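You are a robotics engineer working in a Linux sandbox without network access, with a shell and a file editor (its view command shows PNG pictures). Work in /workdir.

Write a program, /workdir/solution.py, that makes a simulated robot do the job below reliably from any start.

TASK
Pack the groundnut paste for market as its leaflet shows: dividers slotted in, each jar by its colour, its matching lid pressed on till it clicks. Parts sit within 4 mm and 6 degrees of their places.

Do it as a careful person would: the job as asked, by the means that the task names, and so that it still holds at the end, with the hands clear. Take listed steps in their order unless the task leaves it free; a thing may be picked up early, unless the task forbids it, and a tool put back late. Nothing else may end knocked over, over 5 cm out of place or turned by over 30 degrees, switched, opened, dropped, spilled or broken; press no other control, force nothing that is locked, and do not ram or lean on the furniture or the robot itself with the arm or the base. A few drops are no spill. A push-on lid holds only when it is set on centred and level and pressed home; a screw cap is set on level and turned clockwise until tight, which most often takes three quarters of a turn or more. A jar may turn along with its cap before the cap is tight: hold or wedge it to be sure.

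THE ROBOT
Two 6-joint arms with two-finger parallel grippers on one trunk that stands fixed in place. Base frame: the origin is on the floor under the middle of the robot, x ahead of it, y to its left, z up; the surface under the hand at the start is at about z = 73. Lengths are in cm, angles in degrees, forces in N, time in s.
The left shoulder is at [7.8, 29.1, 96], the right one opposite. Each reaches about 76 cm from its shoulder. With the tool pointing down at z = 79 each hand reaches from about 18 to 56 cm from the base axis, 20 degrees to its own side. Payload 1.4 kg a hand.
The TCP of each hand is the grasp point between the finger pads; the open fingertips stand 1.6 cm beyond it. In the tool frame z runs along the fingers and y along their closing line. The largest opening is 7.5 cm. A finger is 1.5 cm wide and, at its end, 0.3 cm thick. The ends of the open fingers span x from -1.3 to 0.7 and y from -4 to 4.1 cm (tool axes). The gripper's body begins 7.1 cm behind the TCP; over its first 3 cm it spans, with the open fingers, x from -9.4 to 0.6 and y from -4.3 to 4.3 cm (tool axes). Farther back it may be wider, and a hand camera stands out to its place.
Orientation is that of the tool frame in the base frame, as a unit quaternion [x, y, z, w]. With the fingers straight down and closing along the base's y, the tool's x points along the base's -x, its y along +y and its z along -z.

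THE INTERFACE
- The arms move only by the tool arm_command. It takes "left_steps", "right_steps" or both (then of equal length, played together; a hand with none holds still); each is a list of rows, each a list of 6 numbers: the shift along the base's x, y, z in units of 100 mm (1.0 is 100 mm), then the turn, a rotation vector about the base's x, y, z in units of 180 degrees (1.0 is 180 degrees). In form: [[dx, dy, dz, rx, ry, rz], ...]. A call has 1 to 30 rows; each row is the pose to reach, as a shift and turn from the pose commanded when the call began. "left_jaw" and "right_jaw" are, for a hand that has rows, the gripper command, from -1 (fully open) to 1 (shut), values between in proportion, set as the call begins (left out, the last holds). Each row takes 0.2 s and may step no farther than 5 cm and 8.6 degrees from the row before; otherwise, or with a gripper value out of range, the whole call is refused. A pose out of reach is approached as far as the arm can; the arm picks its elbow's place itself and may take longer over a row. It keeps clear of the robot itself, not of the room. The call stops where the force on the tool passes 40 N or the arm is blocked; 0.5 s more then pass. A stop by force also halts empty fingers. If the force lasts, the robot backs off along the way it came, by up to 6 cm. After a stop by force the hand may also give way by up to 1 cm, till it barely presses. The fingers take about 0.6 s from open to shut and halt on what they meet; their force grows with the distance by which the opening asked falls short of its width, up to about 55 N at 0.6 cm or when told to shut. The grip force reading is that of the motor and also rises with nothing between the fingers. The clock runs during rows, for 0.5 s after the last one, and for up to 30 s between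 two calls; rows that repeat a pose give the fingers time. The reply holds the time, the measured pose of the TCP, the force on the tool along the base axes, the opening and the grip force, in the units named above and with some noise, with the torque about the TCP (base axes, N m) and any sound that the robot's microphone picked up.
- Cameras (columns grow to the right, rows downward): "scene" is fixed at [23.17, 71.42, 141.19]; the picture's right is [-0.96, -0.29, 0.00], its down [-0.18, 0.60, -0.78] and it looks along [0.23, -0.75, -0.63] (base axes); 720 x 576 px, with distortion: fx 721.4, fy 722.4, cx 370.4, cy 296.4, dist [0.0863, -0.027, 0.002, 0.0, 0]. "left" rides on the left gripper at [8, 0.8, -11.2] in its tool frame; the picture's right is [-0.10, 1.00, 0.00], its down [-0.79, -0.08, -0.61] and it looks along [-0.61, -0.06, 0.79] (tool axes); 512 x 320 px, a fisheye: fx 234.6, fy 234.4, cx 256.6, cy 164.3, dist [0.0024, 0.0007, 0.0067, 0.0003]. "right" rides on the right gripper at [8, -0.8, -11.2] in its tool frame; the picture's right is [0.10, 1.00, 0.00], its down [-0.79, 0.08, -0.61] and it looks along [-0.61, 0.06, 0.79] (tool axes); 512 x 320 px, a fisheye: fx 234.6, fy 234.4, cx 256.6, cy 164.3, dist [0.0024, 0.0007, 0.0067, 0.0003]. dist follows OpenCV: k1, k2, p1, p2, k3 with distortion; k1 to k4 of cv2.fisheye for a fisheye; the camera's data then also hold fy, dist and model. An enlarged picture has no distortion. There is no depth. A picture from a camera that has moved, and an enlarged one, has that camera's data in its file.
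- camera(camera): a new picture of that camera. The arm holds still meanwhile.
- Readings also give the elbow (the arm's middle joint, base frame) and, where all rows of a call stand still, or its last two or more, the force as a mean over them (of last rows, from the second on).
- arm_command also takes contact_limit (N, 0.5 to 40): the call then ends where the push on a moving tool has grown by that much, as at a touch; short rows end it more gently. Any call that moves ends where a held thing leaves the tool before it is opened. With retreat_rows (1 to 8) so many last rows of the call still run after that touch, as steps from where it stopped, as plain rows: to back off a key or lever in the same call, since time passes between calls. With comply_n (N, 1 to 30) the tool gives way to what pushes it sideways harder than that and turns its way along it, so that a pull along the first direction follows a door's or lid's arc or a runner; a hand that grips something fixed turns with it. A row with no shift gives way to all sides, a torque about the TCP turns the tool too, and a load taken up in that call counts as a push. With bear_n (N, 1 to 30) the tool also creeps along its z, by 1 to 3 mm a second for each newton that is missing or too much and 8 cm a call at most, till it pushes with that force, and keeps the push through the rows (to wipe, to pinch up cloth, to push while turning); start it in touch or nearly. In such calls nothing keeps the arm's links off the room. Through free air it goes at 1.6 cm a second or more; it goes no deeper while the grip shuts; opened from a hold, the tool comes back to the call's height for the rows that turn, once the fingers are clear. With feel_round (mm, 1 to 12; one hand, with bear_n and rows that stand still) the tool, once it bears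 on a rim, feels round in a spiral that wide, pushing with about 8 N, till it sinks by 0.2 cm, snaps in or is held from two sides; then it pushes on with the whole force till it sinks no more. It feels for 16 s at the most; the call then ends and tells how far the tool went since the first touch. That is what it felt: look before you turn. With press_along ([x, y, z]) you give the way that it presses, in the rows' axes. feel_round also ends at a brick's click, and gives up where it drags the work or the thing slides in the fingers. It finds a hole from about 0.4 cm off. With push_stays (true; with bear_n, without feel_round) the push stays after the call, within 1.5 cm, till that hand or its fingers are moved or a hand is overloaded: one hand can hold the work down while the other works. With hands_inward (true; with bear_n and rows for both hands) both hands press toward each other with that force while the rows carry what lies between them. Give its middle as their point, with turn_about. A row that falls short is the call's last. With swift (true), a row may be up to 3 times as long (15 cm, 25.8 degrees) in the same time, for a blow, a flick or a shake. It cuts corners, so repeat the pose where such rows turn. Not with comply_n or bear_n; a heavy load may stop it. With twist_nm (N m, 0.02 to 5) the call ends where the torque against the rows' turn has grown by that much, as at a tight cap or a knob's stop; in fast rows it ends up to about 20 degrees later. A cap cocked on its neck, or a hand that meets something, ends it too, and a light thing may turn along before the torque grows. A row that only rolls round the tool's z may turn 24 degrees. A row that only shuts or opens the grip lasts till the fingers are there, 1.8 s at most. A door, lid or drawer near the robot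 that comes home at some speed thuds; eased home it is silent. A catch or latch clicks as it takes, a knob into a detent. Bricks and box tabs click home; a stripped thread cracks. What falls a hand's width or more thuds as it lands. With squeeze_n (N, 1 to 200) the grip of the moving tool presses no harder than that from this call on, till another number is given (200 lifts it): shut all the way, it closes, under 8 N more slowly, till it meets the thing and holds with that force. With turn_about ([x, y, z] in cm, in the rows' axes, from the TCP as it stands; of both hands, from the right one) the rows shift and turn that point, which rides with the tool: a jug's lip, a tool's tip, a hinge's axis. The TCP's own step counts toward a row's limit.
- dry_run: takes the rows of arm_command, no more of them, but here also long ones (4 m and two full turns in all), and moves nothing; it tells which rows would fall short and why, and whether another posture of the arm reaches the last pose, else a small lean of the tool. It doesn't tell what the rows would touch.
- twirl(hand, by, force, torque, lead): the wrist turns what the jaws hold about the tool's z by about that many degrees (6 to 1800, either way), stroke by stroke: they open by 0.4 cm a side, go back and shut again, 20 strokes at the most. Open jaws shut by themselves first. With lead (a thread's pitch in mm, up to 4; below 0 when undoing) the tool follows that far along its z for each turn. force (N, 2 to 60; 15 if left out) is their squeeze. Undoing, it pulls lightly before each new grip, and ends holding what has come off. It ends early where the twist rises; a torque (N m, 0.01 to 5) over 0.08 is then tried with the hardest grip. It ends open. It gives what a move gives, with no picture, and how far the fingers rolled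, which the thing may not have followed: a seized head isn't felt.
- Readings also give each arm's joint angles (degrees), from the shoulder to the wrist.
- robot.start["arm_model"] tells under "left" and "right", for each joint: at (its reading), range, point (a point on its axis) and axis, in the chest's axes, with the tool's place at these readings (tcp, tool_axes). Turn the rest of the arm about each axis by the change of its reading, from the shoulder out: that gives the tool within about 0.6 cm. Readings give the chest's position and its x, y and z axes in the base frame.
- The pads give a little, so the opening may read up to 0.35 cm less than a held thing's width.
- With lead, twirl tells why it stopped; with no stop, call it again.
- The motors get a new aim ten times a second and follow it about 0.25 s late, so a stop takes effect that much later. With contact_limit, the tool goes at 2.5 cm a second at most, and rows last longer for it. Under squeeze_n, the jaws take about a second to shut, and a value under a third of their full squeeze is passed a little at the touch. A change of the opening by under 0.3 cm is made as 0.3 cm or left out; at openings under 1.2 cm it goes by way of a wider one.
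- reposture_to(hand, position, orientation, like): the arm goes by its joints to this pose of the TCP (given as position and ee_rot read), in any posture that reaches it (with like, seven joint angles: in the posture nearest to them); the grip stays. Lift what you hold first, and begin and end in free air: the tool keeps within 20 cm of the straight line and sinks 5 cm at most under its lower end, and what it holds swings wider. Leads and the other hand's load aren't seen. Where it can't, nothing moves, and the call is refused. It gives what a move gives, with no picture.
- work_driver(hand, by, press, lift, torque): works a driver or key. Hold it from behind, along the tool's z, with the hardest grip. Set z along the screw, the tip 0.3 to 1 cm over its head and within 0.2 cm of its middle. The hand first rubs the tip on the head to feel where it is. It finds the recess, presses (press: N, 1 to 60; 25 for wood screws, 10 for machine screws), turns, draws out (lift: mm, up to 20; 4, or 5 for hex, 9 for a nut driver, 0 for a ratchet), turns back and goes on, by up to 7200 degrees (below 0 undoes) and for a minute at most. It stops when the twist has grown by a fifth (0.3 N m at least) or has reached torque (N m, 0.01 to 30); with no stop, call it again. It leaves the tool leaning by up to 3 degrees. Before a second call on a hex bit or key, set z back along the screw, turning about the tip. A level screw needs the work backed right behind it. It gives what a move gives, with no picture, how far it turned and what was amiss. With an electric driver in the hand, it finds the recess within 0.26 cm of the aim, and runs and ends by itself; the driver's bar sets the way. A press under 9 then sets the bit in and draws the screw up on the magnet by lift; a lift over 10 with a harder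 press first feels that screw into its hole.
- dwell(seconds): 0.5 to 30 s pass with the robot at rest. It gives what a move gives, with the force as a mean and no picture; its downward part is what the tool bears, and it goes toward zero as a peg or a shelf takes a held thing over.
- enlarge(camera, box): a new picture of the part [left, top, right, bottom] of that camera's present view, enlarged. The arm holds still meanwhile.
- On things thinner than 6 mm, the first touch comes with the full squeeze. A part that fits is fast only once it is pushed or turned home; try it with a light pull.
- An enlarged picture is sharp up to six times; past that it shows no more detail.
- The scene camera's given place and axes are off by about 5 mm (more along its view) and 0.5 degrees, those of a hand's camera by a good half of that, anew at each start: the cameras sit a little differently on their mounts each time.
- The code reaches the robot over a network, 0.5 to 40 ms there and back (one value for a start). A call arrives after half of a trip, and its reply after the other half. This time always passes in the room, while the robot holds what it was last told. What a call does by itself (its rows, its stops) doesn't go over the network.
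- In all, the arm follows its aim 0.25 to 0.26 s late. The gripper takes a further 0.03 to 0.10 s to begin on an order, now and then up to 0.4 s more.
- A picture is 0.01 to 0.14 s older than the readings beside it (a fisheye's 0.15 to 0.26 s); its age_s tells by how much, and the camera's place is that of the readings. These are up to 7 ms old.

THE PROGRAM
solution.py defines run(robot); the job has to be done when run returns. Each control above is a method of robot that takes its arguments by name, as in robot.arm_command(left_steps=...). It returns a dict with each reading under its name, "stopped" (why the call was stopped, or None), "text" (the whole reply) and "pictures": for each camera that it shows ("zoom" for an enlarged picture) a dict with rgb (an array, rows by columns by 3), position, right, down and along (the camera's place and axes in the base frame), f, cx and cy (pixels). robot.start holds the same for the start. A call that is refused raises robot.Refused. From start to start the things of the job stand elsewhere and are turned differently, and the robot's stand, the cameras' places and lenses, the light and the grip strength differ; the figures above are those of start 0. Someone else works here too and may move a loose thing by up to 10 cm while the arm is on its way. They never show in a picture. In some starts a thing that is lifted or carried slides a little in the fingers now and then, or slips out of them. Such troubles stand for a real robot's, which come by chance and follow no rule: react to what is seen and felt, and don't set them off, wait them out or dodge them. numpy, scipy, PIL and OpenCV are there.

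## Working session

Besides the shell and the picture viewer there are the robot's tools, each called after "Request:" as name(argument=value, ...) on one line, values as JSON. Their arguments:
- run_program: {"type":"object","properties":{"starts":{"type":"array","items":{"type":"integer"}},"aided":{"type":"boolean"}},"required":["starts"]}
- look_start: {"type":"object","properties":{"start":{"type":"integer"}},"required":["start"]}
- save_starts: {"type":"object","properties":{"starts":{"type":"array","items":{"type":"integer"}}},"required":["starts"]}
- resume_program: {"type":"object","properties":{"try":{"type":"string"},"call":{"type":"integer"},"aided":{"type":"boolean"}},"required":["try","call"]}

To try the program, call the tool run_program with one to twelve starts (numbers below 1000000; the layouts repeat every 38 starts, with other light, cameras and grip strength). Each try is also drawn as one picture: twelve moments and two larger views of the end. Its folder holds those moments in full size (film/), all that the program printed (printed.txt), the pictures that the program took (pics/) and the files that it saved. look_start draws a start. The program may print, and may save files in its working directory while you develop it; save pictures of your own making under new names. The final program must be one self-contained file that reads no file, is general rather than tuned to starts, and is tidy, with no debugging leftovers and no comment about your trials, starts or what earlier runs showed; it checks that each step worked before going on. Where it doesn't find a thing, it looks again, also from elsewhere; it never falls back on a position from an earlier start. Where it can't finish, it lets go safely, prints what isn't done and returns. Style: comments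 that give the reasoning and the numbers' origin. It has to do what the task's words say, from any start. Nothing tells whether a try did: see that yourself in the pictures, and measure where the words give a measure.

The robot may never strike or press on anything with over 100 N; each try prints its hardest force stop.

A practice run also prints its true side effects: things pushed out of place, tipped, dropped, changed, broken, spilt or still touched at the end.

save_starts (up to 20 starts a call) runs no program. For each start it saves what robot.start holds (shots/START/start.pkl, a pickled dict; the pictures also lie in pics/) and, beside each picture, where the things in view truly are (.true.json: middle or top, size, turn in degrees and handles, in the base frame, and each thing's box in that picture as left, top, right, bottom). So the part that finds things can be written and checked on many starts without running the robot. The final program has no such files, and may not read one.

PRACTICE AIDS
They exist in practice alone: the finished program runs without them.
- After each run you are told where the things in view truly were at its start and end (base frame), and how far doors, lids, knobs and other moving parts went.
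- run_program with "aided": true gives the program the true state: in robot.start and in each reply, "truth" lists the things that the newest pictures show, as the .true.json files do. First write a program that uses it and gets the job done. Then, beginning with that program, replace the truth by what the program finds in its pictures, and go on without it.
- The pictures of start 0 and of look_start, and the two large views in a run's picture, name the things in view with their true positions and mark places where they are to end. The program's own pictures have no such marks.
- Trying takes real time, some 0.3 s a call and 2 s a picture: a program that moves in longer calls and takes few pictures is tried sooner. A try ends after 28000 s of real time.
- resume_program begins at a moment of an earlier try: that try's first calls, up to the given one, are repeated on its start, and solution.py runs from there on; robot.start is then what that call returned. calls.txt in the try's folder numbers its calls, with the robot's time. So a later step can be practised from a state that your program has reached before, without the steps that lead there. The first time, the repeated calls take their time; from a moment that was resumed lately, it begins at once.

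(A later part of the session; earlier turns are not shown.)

```bash
cd /workdir/dev; cat src/80_skills.py
```

```text
# ---------------------------------------------------------------------------
# Taking and setting down
# ---------------------------------------------------------------------------

# Dividers get the full squeeze in any case; 35 N holds a jar and does not dent a lid.
SQUEEZE, FULL_SQUEEZE = 35, 200
TOP = RIM - FLOOR       # the crate's rim over its floor
NOTCH = 1.6             # a short divider whose notch misses the long one's stands this high
NECK = JAR_H - LID_SEAT  # a lid that misses the jar's neck lies this high
# A jar that is let go leaning by so much rocks into place, as it only topples from 42 degrees on.
MOST_LEAN = 26


class Jammed(Trouble):
    """The held thing must not be lifted, as the crate would come along."""


class Awkward(Trouble):
    """The held jar or lid has to be put down and taken anew."""


def holds(arm, kind):
    """Whether the fingers are shut on such a thing; the pads give by up to 0.35 cm."""
    other = {"jar": 2 * NECK_R, "fallen": JAR_H}.get(kind, np.inf)
    return any(abs(arm.opening - width + 0.1) < 0.35 for width in (WIDTH[kind], other))


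def grip(bench, thing, hold):
    """Brings the fingers round a standing thing, looking again at each stage, and shuts them."""
    arm, over, opening = hold.arm, thing.height - TIP[thing.kind], opening_for(thing)

    def look(target, shift):
        if blind(arm, arm.tool, thing.T):
            return None
        view = arm.look()
        # What stands in the crate has been measured from above, which a flat view could only spoil.
        if thing.carrier is bench.crate:
            bench.sight_crate(view, arm)
        else:
            bench.sight([view], target, shift)
        return view

    call_up(bench, arm)
    above = raised(hold.tool(thing.T), over + 4)
    # Where the slab would hide it from the hand, it is measured from before the slab's edge.
    if blind(arm, hold.tool(thing.T), thing.T):
        above = shifted(above, (max(0, SLAB_X + 2 - (above @ arm.mount)[0, 3]), 0, max(0, CRUISE - lowest(arm, above))))
    # It counts as failed until the fingers are shut on the thing, so that a new try takes another hold.
    bench.failures.append(hold.tool(thing.T))
    travel(arm, above, opening=opening)
    view = look(thing.carrier or thing, 1.0)
    # The map is a centimetre or two off, too much to thread the fingers between things.
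    for other in bench.things:
        if view and other is not thing and other.kind in ROUND and not other.carrier and gap(other.T, thing.T)[0] < 14:
            with contextlib.suppress(Lost):
                bench.sight([view], other, 0.8)
    bench.failures.pop()
    hold = best_holds(bench, thing, thing.T, opening, [hold.key]).get(hold.key)
    if not hold:
        raise Trouble(f"the {thing} needs another hold")
    bench.failures.append(hold.tool(thing.T))
    above = raised(hold.tool(thing.T), over + 4)
    shift, angle = gap(arm.aim, above)
    if shift > 3 or angle > 15:
        travel(arm, above)
    arm.ease(raised(hold.tool(thing.T), over + 0.9), pace=0.8, fade=12)
    look(thing, 0.3)
    for _ in range(3):
        arm.ease(hold.tool(thing.T), free=False)
        # The fingers now hide much of it; should it really be gone, they will close on nothing.
        with contextlib.suppress(Lost):
            look(thing, 0.2)
        miss = hold.tool(thing.T)[:3, 3] - arm.tool[:3, 3]
        note("take miss", miss)
        if norm(miss[:2]) < 0.35 and abs(miss[2]) < 0.35:
            break
        arm.unsure += 0.5
        arm.ease(raised(hold.tool(thing.T), 1.2), fade=12)
    else:
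        arm.ease(hold.tool(thing.T), free=False)
    arm.jaws(0, rows=7, squeeze_n=FULL_SQUEEZE if thing.kind in LENGTH else SQUEEZE)
    note("grip", arm.opening)
    if not holds(arm, thing.kind):
        raise Lost(thing, f"the fingers closed to {arm.opening} cm on the {thing}")
    bench.failures.pop()
    # The pads centre the thing between them and set it square to themselves.
    found = inv(arm.tool) @ thing.T
    up, across = unit(found[:3, 2] * [1, 0, 1]), np.array([0.0, 1.0, 0.0])
    square = np.c_[np.cross(across, up), across, up]
    arm.held, arm.hold = thing, hold
    arm.grip = pose(found[:3, 3] * [1, 0, 1], square @ quarter_turns(square.T @ found[:3, :3]))
    thing.carrier, arm.views = None, []
    arm.unsure += 1


def take(bench, thing, hold):
    arm, slotted = hold.arm, thing.carrier is bench.crate and thing.kind not in ROUND
    grip(bench, thing, hold)
    if slotted:
        draw_out(Setting(bench, arm.hold, inv(bench.crate.T) @ raised(upright(thing.T), FLOOR)))
    else:
        arm.ease(raised(arm.tool, 2.2), fade=8)
    bench.sight_held(arm.look(), arm)


def let_go(arm, opening):
    """Opens the fingers and draws them up clear of the thing."""
    thing = arm.held
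    arm.jaws(opening)
    arm.held = None
    arm.ease(raised(arm.tool, thing.height - TIP[thing.kind] + 1.2), pace=0.6, fade=4, free=False)


def tool_for(hold, T):
    """The tool's pose that puts the held thing at T, however it has come to sit in the fingers."""
    held = hold.arm.grip
    turned = T[:3, :3].T @ hold.tool(T)[:3, :3] @ held[:3, :3]
    if hold.kind in ROUND:
        return T @ pose(R=righting(turned[:, 2]) @ turned) @ inv(held)
    return T @ pose(R=quarter_turns(turned)) @ inv(held)


def leaning(T, hold, lean):
    """Where a round thing at T gets to if the hand leans farther by so much; its lowest point stays as high."""
    return pose(T[:3, 3] + JAR_R * sin(abs(lean)) * UP, rotation(lean * toward(hold.heading - 90)) @ T[:3, :3])


def misfit(thing, T):
    """Where the two ends of a thing's foot lie from their places, in the frame of its place T."""
    ends = np.outer([-0.5, 0.5], [LENGTH.get(thing.kind, 0), 0, 0])
    found = apply(inv(T) @ thing.T, ends)
    return found[np.argsort(found[:, 0])] - ends


def set_down(bench, hold, spot):
    """Stands the held thing on the table."""
    arm, thing = hold.arm, hold.arm.held
    travel(arm, tool_for(hold, raised(spot, 2.5)))
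    bench.sight_held(arm.look(), arm)
    arm.ease(tool_for(hold, raised(spot, 1.0)), fade=12)
    # The table's height is known to about 4 mm, and the soft arm only leans on it.
    arm.ease(tool_for(hold, raised(spot, -0.5)), pace=0.15, fade=6, free=False)
    thing.T, thing.seat = upright(arm.tool @ arm.grip), None
    let_go(arm, TAKE[thing.kind])


def put_aside(bench, arm):
    """Stands the held jar or lid on a free spot, as nearly upright as it can, however that has turned in the fingers."""
    thing, needed, takes = arm.held, bearing(-arm.grip[[2, 0], 2]), {}
    for key in all_keys([arm], thing.kind):
        if abs(key[1] - needed) <= MOST_LEAN and key[2] <= arm.hold.along:
            takes[key] = Hold(thing.kind, key, arm.hold.heading, abs(key[1] - needed) / 2)
    _, _, hold, spot = relay(bench, thing, takes)
    if not hold:
        raise Trouble(f"there is no room to put the {thing} down")
    note("ASIDE", round(needed, 1), hold.tilt, spot[:2, 3])
    set_down(bench, hold, leaning(spot, hold, hold.tilt - needed))


def look_from_side(bench, arm):
    """Has the other hand look how a divider that hangs over the crate has turned in the fingers."""
    helper, = (other for other in bench.arms if other is not arm)
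    middle, working, ways = arm.held.T[:3, 3], limbs(arm.side, arm.tool), []
    for spot in itertools.product(range(22, 53, 5), helper.side * np.arange(16, 37, 4), [ALOFT]):
        heading, far = bearing(middle - spot), norm((middle - spot)[:2])
        # At this lean the crate shows under the fingers. Each arm is about 8 cm thick.
        goal = pose(spot, attitude(heading, 22))
        if helper.slack(goal) > 5 and norm(limbs(helper.side, goal)[:, None] - working, axis=-1).min() > 16:
            ways.append((abs(sin(heading - yaw_of(arm.held.T))) - abs(far - 20) / 40, goal))
    if not ways:
        return
    # The two arms' errors differ, so the crate links their pictures.
    in_crate = inv(bench.crate.T) @ arm.tool
    with contextlib.suppress(Trouble):
        travel(helper, max(ways, key=lambda way: way[0])[1], opening=FULL_OPENING)
        view = helper.look(wide=True)
        bench.sight_crate(view, helper, hand_mask(arm.tool, arm.opening))
        tool = bench.crate.T @ in_crate
        fit_grip(arm, [view.carried(tool, hand_mask(tool, arm.opening))], [SNUG, (0.3, 4), (0.8, 10)])
        # That link is good to 3 mm only, and across its line of sight the own camera knows better.
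        fit_grip(arm, arm.views[-1:], [(0.08, 0.4), (0.25, 0.4)])
        arm.views = []
    park(helper)


def level(bench, hold):
    """Turns a divider back in the fingers, by standing it on a wall of the crate with a loosened grip."""
    arm, thing, inward = hold.arm, hold.arm.held, WIDTH["wall"] / 2
    walls = [flat(0, s * (CRATE_Y - inward), RIM) if thing.kind == "long" else flat(s * (CRATE_X - inward), 0, RIM, 90)
             for s in (-1, 1)]
    tool = max((hold.tool(bench.crate.T @ wall) for wall in walls), key=arm.slack)
    touch = TABLE + RIM - lowest(arm, tool)
    travel(arm, raised(tool, touch + 3))
    arm.ease(raised(tool, touch + 1), fade=12)
    # 8 N still hold its weight, but let it turn under a push of 4 N.
    arm.jaws(0, squeeze_n=8)
    arm.bear([(raised(tool, (touch + 1) * max(0, 1 - i / 14)), 4 * min(1, i / 18)) for i in range(26)], np.array(PINCH))
    arm.jaws(0, rows=7, squeeze_n=FULL_SQUEEZE)
    turning = rotvec(righting((arm.tool @ arm.grip)[:3, 2])) @ arm.tool[:3, :3] * [0, 1, 0]
    arm.grip, arm.views = twist(np.r_[turning, 0, 0, 0], np.array(PINCH)) @ arm.grip, []
    arm.ease(raised(tool, 2), fade=4, free=False)
    note("LEVEL", turning, arm.opening)


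class Setting:
    """Steers the held thing to its seat in the crate, or onto the jar under that seat."""

    def __init__(self, bench, hold, seat, jar=None):
        self.bench, self.hold, self.seat, self.jar = bench, hold, seat, jar
        self.arm, self.thing = hold.arm, hold.arm.held
        self.planned = bench.crate.T
        # Whether a divider may have turned in the fingers, which spoils its fit; 0.68 is the usual score.
        self.doubt, self.clearest = False, 0.68

    @property
    def place(self):
        if self.jar:
            return pose(apply(self.jar.T, LID_SEAT * UP), self.bench.crate.T[:3, :3])
        return self.bench.crate.T @ self.seat

    @property
    def misfit(self):
        return misfit(self.thing, self.place)

    @property
    def height(self):
        return self.misfit[:, 2].mean()

    def depths(self):
        """Aims for one try after another; the camera judges least well along its line of sight."""
        ahead = toward(self.hold.heading - yaw_of(self.place))[:2]
        return [depth * ahead for depth in (0, -0.2, 0.2, 0, -0.35, 0.35)]

    def tool(self, height, aside=(0, 0)):
        """At the end of the arm's reach a jar or lid may lean a little, as each degree adds 3 mm."""
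        place = self.place @ pose((*aside, height))
        tools = (tool_for(self.hold, leaning(place, self.hold, lean)) for lean in range(5) if self.thing.kind in ROUND)
        return next((tool for tool in tools if self.arm.slack(tool) > 0), tool_for(self.hold, place))

    def awkward(self, text):
        """The trouble to raise, after which another hold is preferred."""
        self.bench.failures.append(self.hold.tool(self.place))
        return Awkward(f"the {self.thing} {text}")

    def entered(self, mouth):
        return self.height < mouth - 0.5 and abs(self.misfit[:, :2]).max() < 1

    def look(self, pushed=False):
        arm = self.arm
        if pushed:
            self.bench.loosen_crate(0.15, 0.5)
        view = arm.look()
        if not holds(arm, self.thing.kind):
            raise Lost(self.thing)
        self.bench.sight_crate(view, arm)
        shift, angle = gap(self.planned, self.bench.crate.T)
        if not pushed and (shift > 3 or angle > 10):
            raise Trouble(f"the crate has moved by {shift:.0f} cm and {angle:.0f} degrees")
        # In the crate, other edges pass for the held thing's; only a lid stays in plain sight.
        if pushed and self.thing.kind != "lid":
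            arm.views = []
        else:
            score = self.bench.sight_held(view, arm)
            self.doubt |= self.thing.kind in LENGTH and score < 0.72 * self.clearest
            if self.height < TOP + 1.5:
                self.clearest = max(self.clearest, score)
        # From lower down the lid hides the jar's mouth.
        if self.jar and self.height > NECK + 2:
            with contextlib.suppress(Lost):
                self.bench.sight([view], self.jar, 0.08, lean=0, lift=0)
        note("   misfit", self.misfit.ravel(), round(tilt_of(inv(self.place) @ self.thing.T), 1))
        if not pushed and self.thing.kind in LOOSE:
            # The hand's room was planned for the usual 2 degrees.
            if gap(self.tool(0), self.hold.tool(self.place))[1] > 10:
                raise self.awkward("has turned in the fingers")
            if arm.shortfall(self.tool(0)) > 0.4:
                raise self.awkward("does not reach its place")

    def arrive(self, height):
        """The first careful move shows how the arm sags here, so it must end 2 cm clear of everything."""
        for last in (False, False, True):
            travel(self.arm, self.tool(max(height + 1.5, CRUISE - self.place[2, 3])))
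            self.look()
            if last or not self.doubt:
                break
            look_from_side(self.bench, self.arm)
            # The wrist can make up for a few degrees; more would cost reach, and room for the fingers.
            self.doubt, self.clearest = gap(self.tool(0), self.hold.tool(self.place))[1] > 5, 0
            if self.doubt:
                level(self.bench, self.hold)
        self.doubt = False
        self.arm.unsure += 1
        self.lower(height, pace=0.8, fade=14)

    def hover(self, height, aside):
        for _ in range(4):
            if self.doubt:
                self.arrive(height + 1.6)
            self.lower(height, aside, fade=14)
            off = abs(self.misfit[:, :2] - aside).max()
            if not self.doubt and off < 0.3:
                return
        if off > 0.8 and self.thing.kind in LOOSE:
            raise self.awkward("does not get over its place")

    def lower(self, height, aside=(0, 0), free=True, **options):
        self.arm.ease(self.tool(height, aside), free=free, **options)
        self.look(pushed=not free)

    def bear(self, steps):
        """Rows through (height, sideways shift, downward force). A full last swing would drag the crate by 2 mm."""
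        self.arm.bear([(self.tool(height, aside), force) for height, aside, force in steps], self.arm.grip[:3, 3], fade=6)

    def enter(self, mouth, aside):
        """Comes down on an opening at this height; aiming 1 cm too low makes a push of about 2.5 N."""
        self.hover(mouth + 0.9, aside)
        self.bear([(height, aside, 0) for height in np.r_[np.linspace(mouth + 0.7, mouth - 1, 20), [mouth - 1] * 2]])
        self.look(pushed=True)
        return self.entered(mouth)

    def stir(self, mouth, radius):
        """Feels round for an opening that has been missed."""
        heights = np.linspace(max(self.height, mouth), mouth - 1.2, 8).tolist() + [mouth - 1.2] * 20
        self.bear([(height, radius * sin(180 * i / 27) * toward(40 * i)[:2], 0) for i, height in enumerate(heights)])
        self.look(pushed=True)
        return self.entered(mouth)

    def finish(self):
        """Lets go, and notes how the thing stands; its step ends with a closer check."""
        thing, crate = self.thing, self.bench.crate
        thing.carrier, thing.seat = crate, self.seat
        let_go(self.arm, LEAVE[thing.kind])
        view = self.arm.look()
        self.bench.sight_crate(view, self.arm)
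        if thing.kind in ROUND:
            with contextlib.suppress(Lost):
                self.bench.sight([view], thing, 0.2, lean=0.5)
        else:
            thing.T = crate.T @ self.seat
        note("DONE", thing, misfit(thing, crate.T @ self.seat).ravel(), self.arm.reply["clock"])


def draw_out(setting):
    """Lifts a divider off or out of its slots. A jammed one would lift the crate, so it has to follow freely."""
    arm, first, low = setting.arm, setting.height, setting.arm.tool
    for height in np.arange(first, TOP - 1, 1.2) + 1.2:
        arm.ease(setting.tool(height), pace=0.2, fade=4, free=False)
        # Friction makes a far-stretched arm lag too, so only a picture can tell.
        try:
            setting.look(pushed=True)
            follows = setting.height - first > (arm.tool - low)[2, 3] - 0.7
        except Lost as lost:
            if lost.thing is setting.thing:
                raise
            follows = False
        if not follows:
            arm.ease(low, pace=0.2, fade=4, free=False)
            raise Jammed(f"the {setting.thing} is jammed")
    arm.ease(setting.tool(TOP + 1.4), pace=0.2, fade=4, free=False)


def push_down(setting, aside):
    """Lowers a divider that has entered its slots, and tells whether it got to the floor.

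    It is aimed just 1.7 cm lower at a time, as a hard push on one end would turn it in
    the fingers. Halfway down, a short one's notch has to meet the long one's.
    """
    aim = TOP - 1
    while setting.height > 1:
        before, goal = setting.height, max(setting.height - 1.7, -0.1)
        setting.bear([(height, aside, 0) for height in np.r_[np.linspace(aim, goal, 12), [goal] * 4]])
        setting.look(pushed=True)
        aim = goal
        if setting.height > max(1, before - 0.7):
            at_notch = setting.thing.kind == "short" and abs(setting.height - NOTCH) < 0.5
            if not (at_notch and any(setting.stir(NOTCH, radius) for radius in (0.3, 0.5))):
                return False
    if setting.height > 0.25:
        setting.bear([(-0.1, aside, force) for force in np.interp(range(18), (0, 9, 13, 17), (0, 3, 3, 0.3))])
    return True


def slide_back(setting):
    """The swings walk the light crate toward the robot and into the rack. A divider that is down serves to undo that."""
    bench, away = setting.bench, (setting.planned - setting.bench.crate.T)[:3, 3] * [1, 1, 0]
    if norm(away) > 0.6 and gap(bench.home, bench.crate.T)[0] > 2.5:
        setting.arm.ease(shifted(setting.arm.aim, away), pace=0.15, fade=10, free=False)
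        bench.put_crate(shifted(upright(bench.crate.T), away))
        bench.loosen_crate(0.4, 1.5)
        note("SLID BACK", away)


def slot_in(setting):
    """A divider has 1 mm of play, about as much as the arm's scatter, so it may take some tries.

    Sliding it about on the rim would only drag the light crate along: after a miss it is
    lifted, and aimed a little away from where it landed and from the end that stood higher.
    """
    setting.arrive(TOP + 2.5)
    aside = np.zeros(2)
    for tries in range(1, 21):
        if not setting.enter(TOP, aside):
            ends = setting.misfit
            aside = 0.6 * aside - 0.25 * ends[:, :2].mean(0) + (np.clip(0.25 * (ends[0, 2] - ends[1, 2]), -0.07, 0.07), 0)
        elif push_down(setting, aside):
            slide_back(setting)
            return setting.finish()
        draw_out(setting)
        # Each miss may turn it by a degree or more, which its own camera hardly shows.
        setting.doubt |= tries % 3 == 2
    raise Trouble(f"the {setting.thing} does not enter its slots")


def stand_in(setting):
    """A jar has 3 mm of play each way in its cell."""
    setting.arrive(7.0)
    if not any(setting.enter(TOP, aside) for aside in setting.depths()):
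        raise setting.awkward("does not enter its cell")
    # Where it has got in, it is free to go on straight down.
    aside = np.clip(setting.misfit[0, :2] / 2, -0.15, 0.15)
    for force in (0, 2):
        setting.bear([(height, aside, force) for height in np.r_[np.linspace(setting.height, -0.3, 20), [-0.3] * 2]])
        setting.look(pushed=True)
        if setting.height < 0.35:
            break
    if setting.height > 0.8:
        raise Trouble(f"the {setting.thing} sticks {setting.height:.1f} cm over its place")
    setting.finish()


def centre(setting):
    """Lifts the held jar a little and stands it down again, until it stands in the middle of its cell."""
    aside = np.zeros(2)
    # The jar is down at each look, so if a low camera loses the full crate, the check from above can take over.
    with contextlib.suppress(Lost):
        setting.look(pushed=True)
        for attempt in range(4):
            if norm(setting.misfit[0, :2]) < 0.15:
                break
            if attempt:
                aside = np.clip(aside - 0.5 * setting.misfit[0, :2], -0.25, 0.25)
            setting.arm.ease(setting.tool(0.9, aside), fade=8, free=False)
            setting.lower(-0.2, aside, fade=12, free=False)
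    setting.finish()


def press_home(hold, lid):
    """Presses ever harder until the lid snaps, with shut fingertips on its middle.

    Between the pads it would slide and cock.
    """
    arm, snaps, R = hold.arm, hold.arm.snaps, hold.tool(lid.T)[:3, :3]
    tip = fingertip(R)
    tool = pose(apply(lid.T, LID_H * UP) - R @ tip, R)
    arm.jaws(0, rows=5, squeeze_n=20)
    for force in (20, 27, 33, 39):
        arm.ease(raised(tool, 0.8), fade=12)
        # Each press rises and falls within one call, or it would count as blocked.
        with contextlib.suppress(Stopped):
            arm.bear([(raised(tool, height), 0) for height in (0.5, 0.2, 0)]
                     + [(tool, force * share) for share in np.interp(range(25), (0, 10, 14, 23), (0, 1, 1, 0))], tip, swing=0.6)
        note("press", force, arm.reply[arm.name + "_wrist_force"], (arm.tool - tool)[:3, 3])
        if arm.snaps > snaps:
            break
    arm.ease(raised(tool, 3), fade=4, free=False)
    arm.jaws(FULL_OPENING)


def cap(setting):
    """Sets the lid on and presses it home; from then on jar and lid are one thing."""
    bench, arm, jar, lid, snaps = setting.bench, setting.arm, setting.jar, setting.thing, setting.arm.snaps
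    try:
        for aside in setting.depths():
            setting.arrive(NECK + 3.0)
            if setting.enter(NECK, aside) or setting.stir(NECK, 0.6):
                break
            arm.ease(setting.tool(NECK + 1.5), fade=4, free=False)
        else:
            raise setting.awkward("does not go on its jar")
        lid.carrier = bench.crate
        let_go(arm, LEAVE["lid"])
        if arm.snaps == snaps:
            view = arm.look()
            bench.sight_crate(view, arm)
            bench.sight([view], lid, 0.2, lean=1.5)
            note("lid", misfit(lid, setting.place)[0], tilt_of(lid.T))
            # A lid that is on the neck lies about 2 mm over its seat; one on the rim would be flipped off by the press.
            if misfit(lid, setting.place)[0, 2] > NECK - 0.25:
                raise Lost(lid, f"the {lid} lies askew on its jar")
            press_home(setting.hold, lid)
    finally:
        if arm.snaps > snaps:
            capped = Thing("capped", jar.T, jar.colour, bench.crate)
            capped.seat = jar.seat
            bench.things = [thing for thing in bench.things if thing not in (jar, lid)] + [capped]
    if arm.snaps == snaps:
        raise Lost(lid, f"the {lid} does not snap")
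    bench.loosen_crate(0.3, 1.0)
    bench.sight_crate(arm.look(), arm)
    note("DONE", lid, arm.reply["clock"])
```

```bash
cd /workdir/dev; cat src/40_arm.py; cat src/30_vision.py
```

```text
# ---------------------------------------------------------------------------
# An arm. Its joints are: swing, shoulder, elbow, wrist pitch, wrist side, roll.
# The lengths and ranges are those of robot.start["arm_model"].
# ---------------------------------------------------------------------------

UPPER_ARM, FOREARM, WRIST, STRAIGHT = 26.4, 25.22, 7.4, 13.76
TOOL_FROM_WRIST = np.array([4.4, 0.0, 16.63])
DOWN = np.diag([-1.0, 1.0, -1.0])
# The ranges less some room for the dither; the elbow stays well short of straight.
LOWEST = np.array([-120.0, -60.0, 29.0, -85.0, -80.0, -115.0])
HIGHEST = np.array([120.0, 110.0, 165.0, 85.0, 80.0, 115.0])
# Friction holds each joint until its command is about this far off. The signs
# make the joints' swings cancel at the tool, so that dithered rows stay short.
DEAD_BAND = np.array([0.55, 2.2, -1.6, -1.3, -1.1, 0.8])
# The joints are springs; these rates (N m per degree) make the read force match the one asked for.
STIFFNESS = np.radians([80.0, 80.0, 80.0, 10.0, 10.0, 10.0])
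FULL_OPENING = 7.5
# The part of a hand's picture that shows the fingers, what they hold and what lies round it.
AT_THE_FINGERS = [106, 0, 406, 260]


def shoulder(side):
    return np.array([6.0, 30.0 * side, 96.0])


def forward(side, q):
    a, b, c = np.cumsum(q[1:4])
    out = 2.0 + UPPER_ARM * sin(a) + FOREARM * sin(b - STRAIGHT) + WRIST * sin(c)
    up = UPPER_ARM * cos(a) + FOREARM * cos(b - STRAIGHT) + WRIST * cos(c)
    R = turn(2, q[0]) @ turn(1, c - 180) @ turn(0, q[4]) @ turn(2, q[5]) @ DOWN
    return pose(shoulder(side) + out * toward(q[0]) + up * UP + R @ TOOL_FROM_WRIST, R)


def inverse(side, T, elbow=STRAIGHT):
    """The joints for a tool pose. Where the elbow would have to be straighter than given, the tool falls short."""
    wrist = T[:3, 3] - T[:3, :3] @ TOOL_FROM_WRIST - shoulder(side)
    swing = bearing(wrist)
    M = turn(2, -swing) @ T[:3, :3] @ DOWN
    pitch = 180 + bearing((M[2, 2], M[0, 2]))
    out, up = norm(wrist[:2]) - 2.0 - WRIST * sin(pitch), wrist[2] - WRIST * cos(pitch)
    bend = np.degrees(np.arccos(np.clip(
        (out ** 2 + up ** 2 - UPPER_ARM ** 2 - FOREARM ** 2) / (2 * UPPER_ARM * FOREARM), -1, cos(elbow - STRAIGHT))))
    a = bearing((up, out)) - bearing((UPPER_ARM + FOREARM * cos(bend), FOREARM * sin(bend)))
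    b = bend + STRAIGHT
    return np.array([swing, a, b, pitch - a - b, -np.degrees(np.arcsin(M[1, 2])), bearing((M[1, 1], M[1, 0]))])


def limbs(side, T):
    """Points along an arm whose tool is at T: from the shoulder by elbow and wrist to the tool, and back to the camera."""
    swing, lift = inverse(side, T)[:2]
    chain = [shoulder(side), shoulder(side) + UPPER_ARM * (sin(lift) * toward(swing) + cos(lift) * UP),
             *apply(T, [-TOOL_FROM_WRIST, (0, 0, 0), (8, 0, -11.2)])]
    return np.vstack([np.linspace(a, b, 6) for a, b in zip(chain, chain[1:])])


def attitude(heading, tilt):
    """Tool axes with a level closing line, the fingers leaning from straight down toward the heading."""
    return turn(2, heading) @ turn(1, -tilt) @ DOWN


def dithered(rows):
    """Joint readings from (readings, size), swung to and fro by that share of the dead bands."""
    return [q + DEAD_BAND * size * (-1) ** (i // 2) for i, (q, size) in enumerate(rows)]


class Trouble(Exception):
    """A step did not go as planned; the text says what was seen or felt."""


class Stopped(Trouble):
    """The robot has ended a move early."""


class Lost(Trouble):
    def __init__(self, thing, text=None):
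        super().__init__(text or f"the {thing} is not where it was")
        self.thing = thing


class Arm:
    """Takes and gives true poses: `offsets` holds how far the joints lie from their readings."""

    def __init__(self, robot, name):
        self.robot, self.name, self.side = robot, name, 1 if name == "left" else -1
        self.offsets = np.zeros(6)
        self.snaps = 0
        self.take(robot.start)
        # Where the joints would come to rest without friction; all rows count from here.
        self.rest, self.unsure = self.joints, 20.0
        self.given_mount = self.mount = inv(self.tool) @ View(robot.start["pictures"][name]).T
        # What it holds, that thing's pose in the tool's frame, and the hold that was planned for it.
        self.held, self.grip, self.hold = None, None, None
        self.views = []     # the latest pictures of a held divider, in the tool's frame

    def take(self, reply):
        R = Rotation.from_quat(reply[self.name + "_ee_rot"]).as_matrix()
        self.joints = inverse(self.side, pose(reply[self.name + "_position"], R))
        self.opening = reply[self.name + "_opening"]
        self.snaps += any("heard" in line and ("snap" in line or "click" in line) for line in reply["text"].splitlines())
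        self.reply = reply

    @property
    def tool(self):
        return forward(self.side, self.joints + self.offsets)

    @property
    def aim(self):
        return forward(self.side, self.rest + self.offsets)

    def solve(self, T):
        """The joint readings that come nearest to a pose."""
        return np.clip(inverse(self.side, T, LOWEST[2] + self.offsets[2]) - self.offsets, LOWEST, HIGHEST)

    def slack(self, T):
        """Degrees left to the nearest joint limit; below zero out of reach."""
        q = inverse(self.side, T) - self.offsets
        return min((q - LOWEST).min(), (HIGHEST - q).min())

    def shortfall(self, T):
        """By how far the tool would miss a pose."""
        return gap(forward(self.side, self.solve(T) + self.offsets), T)[0]

    def look(self, wide=False):
        """A picture of the hand's camera, whole or enlarged, with the best known pose of that camera."""
        # The picture is older than its readings, so the elbow must have stopped ringing.
        for _ in range(4):
            before = self.tool
            self.play([self.rest])
            if gap(before, self.tool)[0] < 0.05:
                break
        if wide:
            view = View(self.robot.camera(camera=self.name)["pictures"][self.name])
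        else:
            view = View(self.robot.enlarge(camera=self.name, box=AT_THE_FINGERS)["pictures"]["zoom"])
        self.joints = view.joints = inverse(self.side, view.T @ inv(self.given_mount))
        self.place(view)
        return view

    def place(self, view):
        """Brings a view and the held thing in line with what is now known of the arm's errors."""
        tool = forward(self.side, view.joints + self.offsets)
        view.T, view.hand = tool @ self.mount, hand_mask(tool, self.opening)
        if self.held:
            self.held.T = self.tool @ self.grip

    def find_mount(self, views):
        """The camera sits up to 1 cm off its given mount; its pictures of the open fingers tell how."""
        for view in views:
            view.T, view.hand = self.given_mount, [(np.eye(4), PALM_MASK)]
        fingers = [(pose((0, s * self.opening / 2, 0)), FINGERS[s]) for s in (-1, 1)]
        columns = np.kron(np.eye(2), self.given_mount[:3, :3]) @ spread(0.3, [0.3, 0.3, 0.5])
        fit, _ = best_fit(views, fingers, [], self.given_mount[:3, 3], [columns, 1.5 * columns, 2 * columns], 0.52)
        note("fingers", fit)
        if fit.score < 0.35:
            raise Trouble(f"the {self.name} camera does not show its fingers")
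        self.mount = inv(fit.motion) @ self.given_mount

    def play(self, path, opening=None, **options):
        """Runs rows through these joint readings, in as many calls as it takes."""
        if opening is not None:
            options[self.name + "_jaw"] = float(1 - 2 * opening / FULL_OPENING)
        # A row may step 5 cm and 8.6 degrees at most; longer steps are split.
        chain, path = [self.rest] + list(path), []
        for a, b in zip(chain, chain[1:]):
            shift, angle = gap(forward(self.side, a), forward(self.side, b))
            path += list(np.linspace(a, b, int(max(shift / 4.5, angle / 7.8)) + 2)[1:])
        for first in range(0, len(path), 30):
            part, base = path[first:first + 30], forward(self.side, self.rest)
            options[self.name + "_steps"] = [
                [*((T[:3, 3] - base[:3, 3]) / 10).tolist(), *(rotvec(T[:3, :3] @ base[:3, :3].T) / 180).tolist()]
                for T in (forward(self.side, q) for q in part)]
            try:
                self.take(self.robot.arm_command(**options))
            except self.robot.Refused as refusal:
                raise Trouble(f"a move was refused: {refusal}") from refusal
            if self.reply[self.name + "_joint angles"][3] < STRAIGHT + 3:
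                self.unlock()
                raise Trouble(f"the {self.name} elbow locked straight")
            # A row that would meet the robot's own body ends the call too, which does no harm near its goal.
            if self.reply["stopped"] or "out of reach" in self.reply["text"]:
                self.rest, self.unsure = self.joints, 20.0
                if self.reply["stopped"] or gap(self.tool, forward(self.side, path[-1] + self.offsets))[0] > 1:
                    raise Stopped(f"the {self.name} arm was stopped: {self.reply['stopped'] or 'out of reach'}")
                return
            self.rest = part[-1]

    def unlock(self):
        """Rows can't bend an elbow back that has passed through straight; a move by the joints can."""
        T = forward(self.side, inverse(self.side, raised(forward(self.side, self.joints), 6), LOWEST[2] + 10))
        like = list(self.reply[self.name + "_joint angles"])
        like[3] = LOWEST[2] + 10
        with contextlib.suppress(self.robot.Refused):
            self.take(self.robot.reposture_to(
                hand=self.name, position=T[:3, 3].tolist(), orientation=Rotation.from_matrix(T[:3, :3]).as_quat().tolist(),
                like=like))
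        self.rest, self.unsure = self.joints, 20.0

    def rows(self, poses, pace):
        """Joint readings along a chain of poses, `pace` cm or 2.5 times as many degrees apart."""
        chain = [self.aim] + list(poses)
        spans = [max(d, a / 2.5) for d, a in map(gap, chain, chain[1:])]
        marks = np.r_[0, np.cumsum(spans) + 1e-6 * np.arange(1, len(chain))]
        path = []
        for mark in np.linspace(0, marks[-1], int(np.ceil(marks[-1] / pace)) + 1)[1:]:
            i = min(np.searchsorted(marks, mark), len(spans))
            T = between(chain[i - 1], chain[i], (mark - marks[i - 1]) / (marks[i] - marks[i - 1]))
            path.append(self.solve(T))
        return path

    def glide(self, poses, pace=2.5, **options):
        """A plain move, which friction leaves up to 1 cm off."""
        path = self.rows(poses, pace)
        self.play(path + path[-1:], **options)
        self.unsure += 0.7

    def ease(self, goal, pace=0.4, fade=18, free=True, **options):
        """A move that ends within about 1.5 mm sideways and 3 mm in height.

        The commands swing across each joint's dead band, which cancels the friction
        while the joints themselves swing far less, and the swing fades out at the end.
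        In free air the arm's resting place then also shows how much it sags.
        """
        shift, angle = gap(self.aim, goal)
        path = self.rows([goal], max(pace, shift / 26, angle / 65))
        moving, fading = [(q, 1.0) for q in path], [(path[-1], size) for size in np.linspace(1.0, 0.3, fade)]
        try:
            for part in [moving + fading] if len(path) + fade < 30 else [moving, fading]:
                self.play(dithered(part) + path[-1:], **options)
        except Stopped:
            if self.reply["stopped"]:
                raise
            # Right beside its own body the robot shuns the swing and short rows, while a long one leads away.
            return self.play(path[-1:] * 3, **options)
        if free:
            # A running mean, as the scatter of one move is as large as the sag.
            gain = self.unsure / (self.unsure + 1)
            self.rest, self.unsure = self.rest + gain * (self.joints - self.rest), gain + 0.05

    def bear(self, steps, point, swing=1.0, fade=0, way=-UP):
        """Dithered rows through (tool pose, force in N along the way) at a point of the tool's frame.

        Merely aiming beyond what it meets would make the soft arm slide aside on it.
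        Here each joint's spring is wound by just its share of the force.
        """
        path = []
        for T, force in steps:
            q = self.solve(T)
            gone = [apply(forward(self.side, q + self.offsets + 0.01 * e), point) @ way / 100 for e in np.eye(7, 6)]
            path.append(q + np.subtract(gone[:6], gone[6]) / np.radians(0.01) * force / STIFFNESS)
        sizes = swing * np.r_[np.ones(len(path)), np.linspace(0.9, 0.45, fade)]
        self.play(dithered(zip(path + path[-1:] * fade, sizes)) + path[-1:])

    def jaws(self, opening, rows=3, **options):
        self.play([self.rest] * rows, opening, **options)

# ---------------------------------------------------------------------------
# Fitting solids to pictures
# ---------------------------------------------------------------------------

class View:
    """A picture with its camera's pose (x right, y down, z along)."""

    def __init__(self, picture):
        axes = np.array([picture["right"], picture["down"], picture["along"]], float).T
        self.T = pose(picture["position"], Rotation.from_matrix(axes).as_matrix())
        self.f = np.array([picture["f"], picture.get("fy", picture["f"])], float)
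        self.centre = np.array([picture["cx"], picture["cy"]], float)
        self.dist, self.model = picture.get("dist"), picture.get("model")
        self.rgb = cv2.GaussianBlur(np.asarray(picture["rgb"], np.float32), (0, 0), 0.7)
        self.size = np.array(self.rgb.shape[1::-1])
        # Of a hand's camera: the arm's joint readings, and the bodies of the hand.
        self.joints, self.hand = None, []

    def project(self, points):
        """Pixels of points of the base frame; those behind the camera land far outside."""
        Y = apply(inv(self.T), points)
        xy = Y[..., :2] / np.maximum(Y[..., 2:], 0.05)
        r2 = np.minimum((xy ** 2).sum(-1, keepdims=True), 400)
        if self.model == "fisheye":
            angle = np.arctan(np.sqrt(r2))
            xy = unit(xy) * angle * (1 + sum(k * angle ** (2 * i + 2) for i, k in enumerate(self.dist)))
        elif self.dist is not None:
            k1, k2, p1, p2, k3 = self.dist
            r2, x, y = np.minimum(r2, 1), xy[..., :1], xy[..., 1:]
            xy = xy * (1 + k1 * r2 + k2 * r2 ** 2 + k3 * r2 ** 3) + np.concatenate(
                [2 * p1 * x * y + p2 * (r2 + 2 * x * x), p1 * (r2 + 2 * y * y) + 2 * p2 * x * y], -1)
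        return np.where(Y[..., 2:] > 0.5, xy * self.f + self.centre, -1e4)

    def carried(self, tool, bodies):
        """This view in the frame of the tool that took it, with the bodies that then stood round."""
        view = copy.copy(self)
        view.T, view.hand = inv(tool) @ self.T, [(inv(tool) @ T, solids) for T, solids in self.hand + bodies]
        return view

    def inside(self, pixels, margin=0):
        return ((pixels >= margin) & (pixels <= self.size - 1 - margin)).all(-1)


def sample(image, pixels):
    """The image's values at an array of pixels (any shape, x and y last)."""
    flat_pixels = pixels.reshape(-1, 2).astype(np.float32)
    # cv2.remap takes maps of under 32767 rows and columns, so they are folded.
    padded = np.zeros((-(-len(flat_pixels) // 1024) * 1024, 2), np.float32)
    padded[:len(flat_pixels)] = flat_pixels
    values = cv2.remap(image, padded.reshape(-1, 1024, 2), None, cv2.INTER_LINEAR, borderMode=cv2.BORDER_REPLICATE)
    return values.reshape(len(padded), -1)[:len(flat_pixels)].reshape(pixels.shape[:-1] + image.shape[2:])


def features(rgb):
    """Log brightness and the two log colour ratios; the 8 calms the grain of dark pixels."""
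    r, g, b = np.moveaxis(np.log(rgb + 8.0), -1, 0)
    return np.stack([(r + g) / 2, r - g, g - b], -1)


def cast(scene, eye, rays):
    """What each ray meets first in a scene of (pose, solids): distance, stuff, normal, index of the body."""
    far = np.full(len(rays), np.inf)
    stuff, normal, body = np.zeros(len(rays), int), np.tile(UP, (len(rays), 1)), np.full(len(rays), -1)
    for index, (T, solids) in enumerate(scene):
        local_eye, local_rays = apply(inv(T), eye), rays @ T[:3, :3]
        for solid in solids:
            t, n = solid.hit(local_eye, local_rays)
            nearer = t < far
            if nearer.any():
                far[nearer], normal[nearer], body[nearer] = t[nearer], n[nearer] @ T[:3, :3].T, index
                stuff[nearer] = np.where(n[nearer, 2] > 0.9, STUFF_ID[solid.top], STUFF_ID[solid.stuff])
    return far, stuff, normal, body


class Outline:
    """The edges of some bodies that a view should show, and the change of colour across each."""

    def __init__(self, view, bodies, others):
        eye = view.T[:3, 3]
        points, tangents, outward = [], [], []
        for T, solids in bodies:
            local_eye = apply(inv(T), eye)
            for solid in solids:
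                X, t, n1, n2, bevel = solid.edges(local_eye)
                sight = unit(X - local_eye)
                front1, front2 = (n1 * sight).sum(1) < 1e-3, (n2 * sight).sum(1) < 1e-3
                # A rounded edge shows where the line of sight grazes it or, seen
                # from the front, in the middle of its rounding.
                out = unit(np.cross(sight, t))
                out *= np.sign((out * (n1 + n2)).sum(1))[:, None]
                out = np.where((front1 & front2)[:, None], unit(n1 + n2), out)
                X, corner = X + bevel * (out - n1 - n2), X + 0.02 * (n1 + n2)
                points.append(apply(T, X[front1 | front2]))
                tangents.append(t[front1 | front2] @ T[:3, :3].T)
                outward.append(apply(T, corner[front1 | front2]))
        X, t, corner = np.vstack(points), np.vstack(tangents), np.vstack(outward)
        scene = list(bodies) + list(others) + view.hand
        keep = np.flatnonzero(view.inside(view.project(X), 4))
        keep = keep[cast(scene, eye, unit(corner[keep] - eye))[0] > norm(corner[keep] - eye, axis=1) - 0.2]
        # Coinciding edges of touching solids count once.
        keep = keep[np.unique(np.round(np.c_[X[keep] / 0.12, abs(t[keep]) * 2]), axis=0, return_index=True)[1]]
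        X, t = X[keep], t[keep]
        depth = norm(X - eye, axis=1)
        across = np.cross(unit(X - eye), t)
        slant = norm(across, axis=1)
        aside = unit(across) * np.maximum(0.09, 1.5 * depth / view.f[0])[:, None]
        (far_a, stuff_a, normal_a, body_a), (far_b, stuff_b, normal_b, body_b) = (
            cast(scene, eye, unit(X + s * aside - eye)) for s in (-1, 1))
        own = ((body_a >= 0) & (body_a < len(bodies))) | ((body_b >= 0) & (body_b < len(bodies)))
        with np.errstate(invalid="ignore"):
            differs = (stuff_a != stuff_b) | ((normal_a * normal_b).sum(1) < 0.6) | (abs(far_a - far_b) > 1.5)
        keep = (own & differs & (np.minimum(far_a, far_b) > depth - 2.0) & (slant > 0.2)
                & (stuff_a != STUFF_ID["hidden"]) & (stuff_b != STUFF_ID["hidden"]))
        self.view, self.points, self.tangents, self.aside = view, X[keep], t[keep], aside[keep]
        self.step = CHROMA[stuff_b[keep]] - CHROMA[stuff_a[keep]]
        self.coloured = norm(self.step, axis=1) > 0.4
        # Bare wood is brighter than the table and the fingers; elsewhere the sign is unknown.
        light = [np.isin(s[keep], (STUFF_ID["pale"], STUFF_ID["wood"])) for s in (stuff_a, stuff_b)]
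        pale_top = [(s[keep] == STUFF_ID["pale"]) & (n[keep, 2] > 0.8) for s, n in ((stuff_a, normal_a), (stuff_b, normal_b))]
        dark = [s[keep] == STUFF_ID["dark"] for s in (stuff_a, stuff_b)]
        # A yellow lid's top loses its colour where it mirrors the lamp, but is then far brighter than the table.
        shiny = [(s[keep] == STUFF_ID["gloss"]) & (other[keep] == STUFF_ID["table"])
                 for s, other in ((stuff_a, stuff_b), (stuff_b, stuff_a))]
        self.shiny = shiny[0] | shiny[1]
        self.sign = np.sign((pale_top[1] | shiny[1]) * 1.0 - (pale_top[0] | shiny[0])
                            + (light[1] & dark[0]) - (light[0] & dark[1]))

    def linearise(self, motion, pivot):
        """Pixels, edge normals, edge lengths and the pixels' change with a further twist."""
        X = apply(motion, self.points)
        pixels = self.view.project(X)
        along = self.view.project(X + self.tangents @ motion[:3, :3].T * 0.05) - pixels
        normals = unit(along[:, ::-1] * [-1, 1])
        normals *= np.sign(((self.view.project(X + self.aside) - pixels) * normals).sum(1))[:, None]
        change = np.stack([(self.view.project(apply(twist(e * 0.01, pivot), X)) - pixels) / 0.01 for e in np.eye(6)], -1)
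        return pixels, normals, norm(along, axis=1) * EDGE_STEP / 0.05, change

    def match(self, jump):
        """How well a jump of features (..., edges, 3) suits each edge, from 0 to 1."""
        size = np.maximum((self.step ** 2).sum(1), 1e-6)
        by_colour = np.clip((jump[..., 1:] * self.step).sum(-1) / size / 0.5, 0, 1)
        contrast = np.where(self.sign == 0, norm(jump, axis=-1), jump[..., 0] * self.sign)
        by_light = np.clip(contrast / 0.3, 0, 1) * np.where(self.sign == 0, 0.4, 0.7)
        return np.where(self.coloured, np.maximum(by_colour, by_light * self.shiny), by_light)

    def peaks(self, pixels, normals, lengths, reach):
        """The four best steps of colour across each edge within reach: offsets (px) and weights."""
        offsets = np.arange(-reach - 3, reach + 4)
        along = normals[:, ::-1] * [-1, 1] * np.minimum(lengths, 14)[:, None]
        grid = (pixels[:, None, None] + offsets[:, None, None] * normals[:, None, None]
                + np.linspace(-0.4, 0.4, 5)[:, None] * along[:, None, None])
        profile = sample(self.view.rgb, grid).mean(2)
        slope = norm(profile[:, 2:] - profile[:, :-2], axis=-1)[:, 1:-1]
        before, here, after = slope[:, :-2], slope[:, 1:-1], slope[:, 2:]
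        tone = features(profile)
        weight = self.match((tone[:, 5:-1] - tone[:, 1:-5]).transpose(1, 0, 2)).T
        weight = weight * ((here >= before) & (here > after)) * self.view.inside(grid[:, 3:-3, 2], 2)
        exact = offsets[3:-3] + np.clip(0.5 * (after - before) / np.maximum(2 * here - before - after, 1e-6), -0.5, 0.5)
        best = np.argsort(-weight, 1)[:, :4]
        return np.take_along_axis(exact, best, 1), np.take_along_axis(weight, best, 1)


class Fit:
    """Finds the common motion of some bodies that lays their edges on those in the views.

    The motion is a twist about the pivot. `spread` (6 x k) holds its independent
    standard deviations as columns, so a fit can be tied to a plane or an axis.
    `others` are bodies that stay put and only hide things or lie behind them.
    """

    def __init__(self, views, bodies, others, pivot, spread, seed=0):
        self.views, self.bodies, self.others, self.pivot, self.spread = views, bodies, others, pivot, spread
        self.z = np.zeros(spread.shape[1])      # the motion, in units of the spread's columns
        self.cov = np.eye(len(self.z))
        self.score, self.count = 0.0, 0         # the share and the number of the edge pieces that were found
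        self._search(np.random.default_rng(seed))
        for reach in (7, 4):
            self._refine(reach)

    @property
    def motion(self):
        return twist(self.spread @ self.z, self.pivot)

    def _outlines(self):
        moved = [(self.motion @ T, solids) for T, solids in self.bodies]
        return [o for o in (Outline(view, moved, self.others) for view in self.views) if len(o.points)]

    def _linearise(self, outline):
        pixels, normals, lengths, change = outline.linearise(np.eye(4), self.pivot + (self.spread @ self.z)[3:])
        return pixels, normals, lengths, change @ self.spread

    def _search(self, rng):
        """Cross-entropy search: draw motions, keep the best, and look at ever finer detail."""
        root = np.eye(len(self.z)) * 1.3
        tones = {id(view): features(view.rgb) for view in self.views}
        for stage in range(9):
            if stage % 3 == 0:
                start = self.z
                found = [(o, *self._linearise(o)) for o in self._outlines()]
            if not found:
                return
            draws = self.z + rng.standard_normal((400, len(self.z))) @ root.T
            draws[0] = self.z
            total, edges = np.zeros(len(draws)), 0
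            for outline, pixels, normals, _, change in found:
                scatter = np.median(norm(np.einsum("ni,nij->nj", normals, change) @ root, axis=1))
                width = float(np.clip(scatter * 0.35, 1.5, 7))
                tone = cv2.GaussianBlur(tones[id(outline.view)], (0, 0), width * 0.6)
                at = pixels + (change @ (draws - start).T).transpose(2, 0, 1)
                jump = sample(tone, at + width * normals) - sample(tone, at - width * normals)
                total += (outline.match(jump) * outline.view.inside(at)).sum(1)
                edges += len(pixels)
            total = total / edges - 0.002 * (draws ** 2).sum(1)
            best = draws[np.argsort(-total)[:30]]
            self.z = best[:12].mean(0)
            root = np.linalg.cholesky(0.8 * np.atleast_2d(np.cov(best.T)) + 0.2 * root @ root.T)

    def _refine(self, reach):
        """Least squares on the nearest suitable steps of colour, with a window that narrows."""
        rows, offsets, weights, ideal = [], [], [], []
        for outline in self._outlines():
            pixels, normals, lengths, change = self._linearise(outline)
            offset, weight = outline.peaks(pixels, normals, lengths, reach)
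            rows.append(np.einsum("ni,nij->nj", normals, change))
            offsets.append(offset)
            weights.append(weight)
            ideal.append(np.where(outline.coloured, 1.0, np.where(outline.sign == 0, 0.4, 0.7)))
        if not rows:
            self.score, self.count = 0.0, 0
            return
        J, offset, weight, ideal = np.vstack(rows), np.vstack(offsets), np.vstack(weights), np.concatenate(ideal)
        step = np.zeros(len(self.z))
        for window in np.geomspace(reach / 2, 0.9, 8):
            miss = offset - (J @ step)[:, None]
            share = weight * np.exp(-0.5 * (miss / window) ** 2)
            trust = share.max(1) * share.sum(1) / (share.sum(1) + 0.05) / max(window, 1.2) ** 2
            target = (share * offset).sum(1) / np.maximum(share.sum(1), 1e-9)
            info = J.T @ (J * trust[:, None]) + np.eye(len(self.z))
            step = np.linalg.solve(info, J.T @ (trust * target) - self.z)
        self.z, self.cov = self.z + step, inv(info)
        found = (weight * (abs(offset - (J @ step)[:, None]) < 1.6)).max(1)
        self.score, self.count = found.sum() / (ideal.sum() + 2), int((found > 0.2).sum())


def spread(turns, shifts):
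    """Independent deviations about and along the base's axes, as columns; zeros are left out."""
    columns = np.diag(np.r_[np.broadcast_to(turns, 3), np.broadcast_to(shifts, 3)].astype(float))
    return columns[:, columns.any(0)]


def best_fit(views, bodies, others, pivot, spreads, enough):
    """Fits within ever wider spreads until the score is enough. Gives the best fit and its spread's index.

    Too narrow a spread may lay the edges on neighbouring ones, which shows as a
    middling score or as a motion of many standard deviations.
    """
    ranked = []
    for index, columns in enumerate(spreads):
        fit = Fit(views, bodies, others, pivot, columns, index)
        ranked.append((fit.score - 0.004 * max(0, fit.z @ fit.z - 9) - 0.02 * index, fit, index))
        if ranked[-1][0] > enough:
            break
    return max(ranked, key=lambda entry: entry[0])[1:]
```

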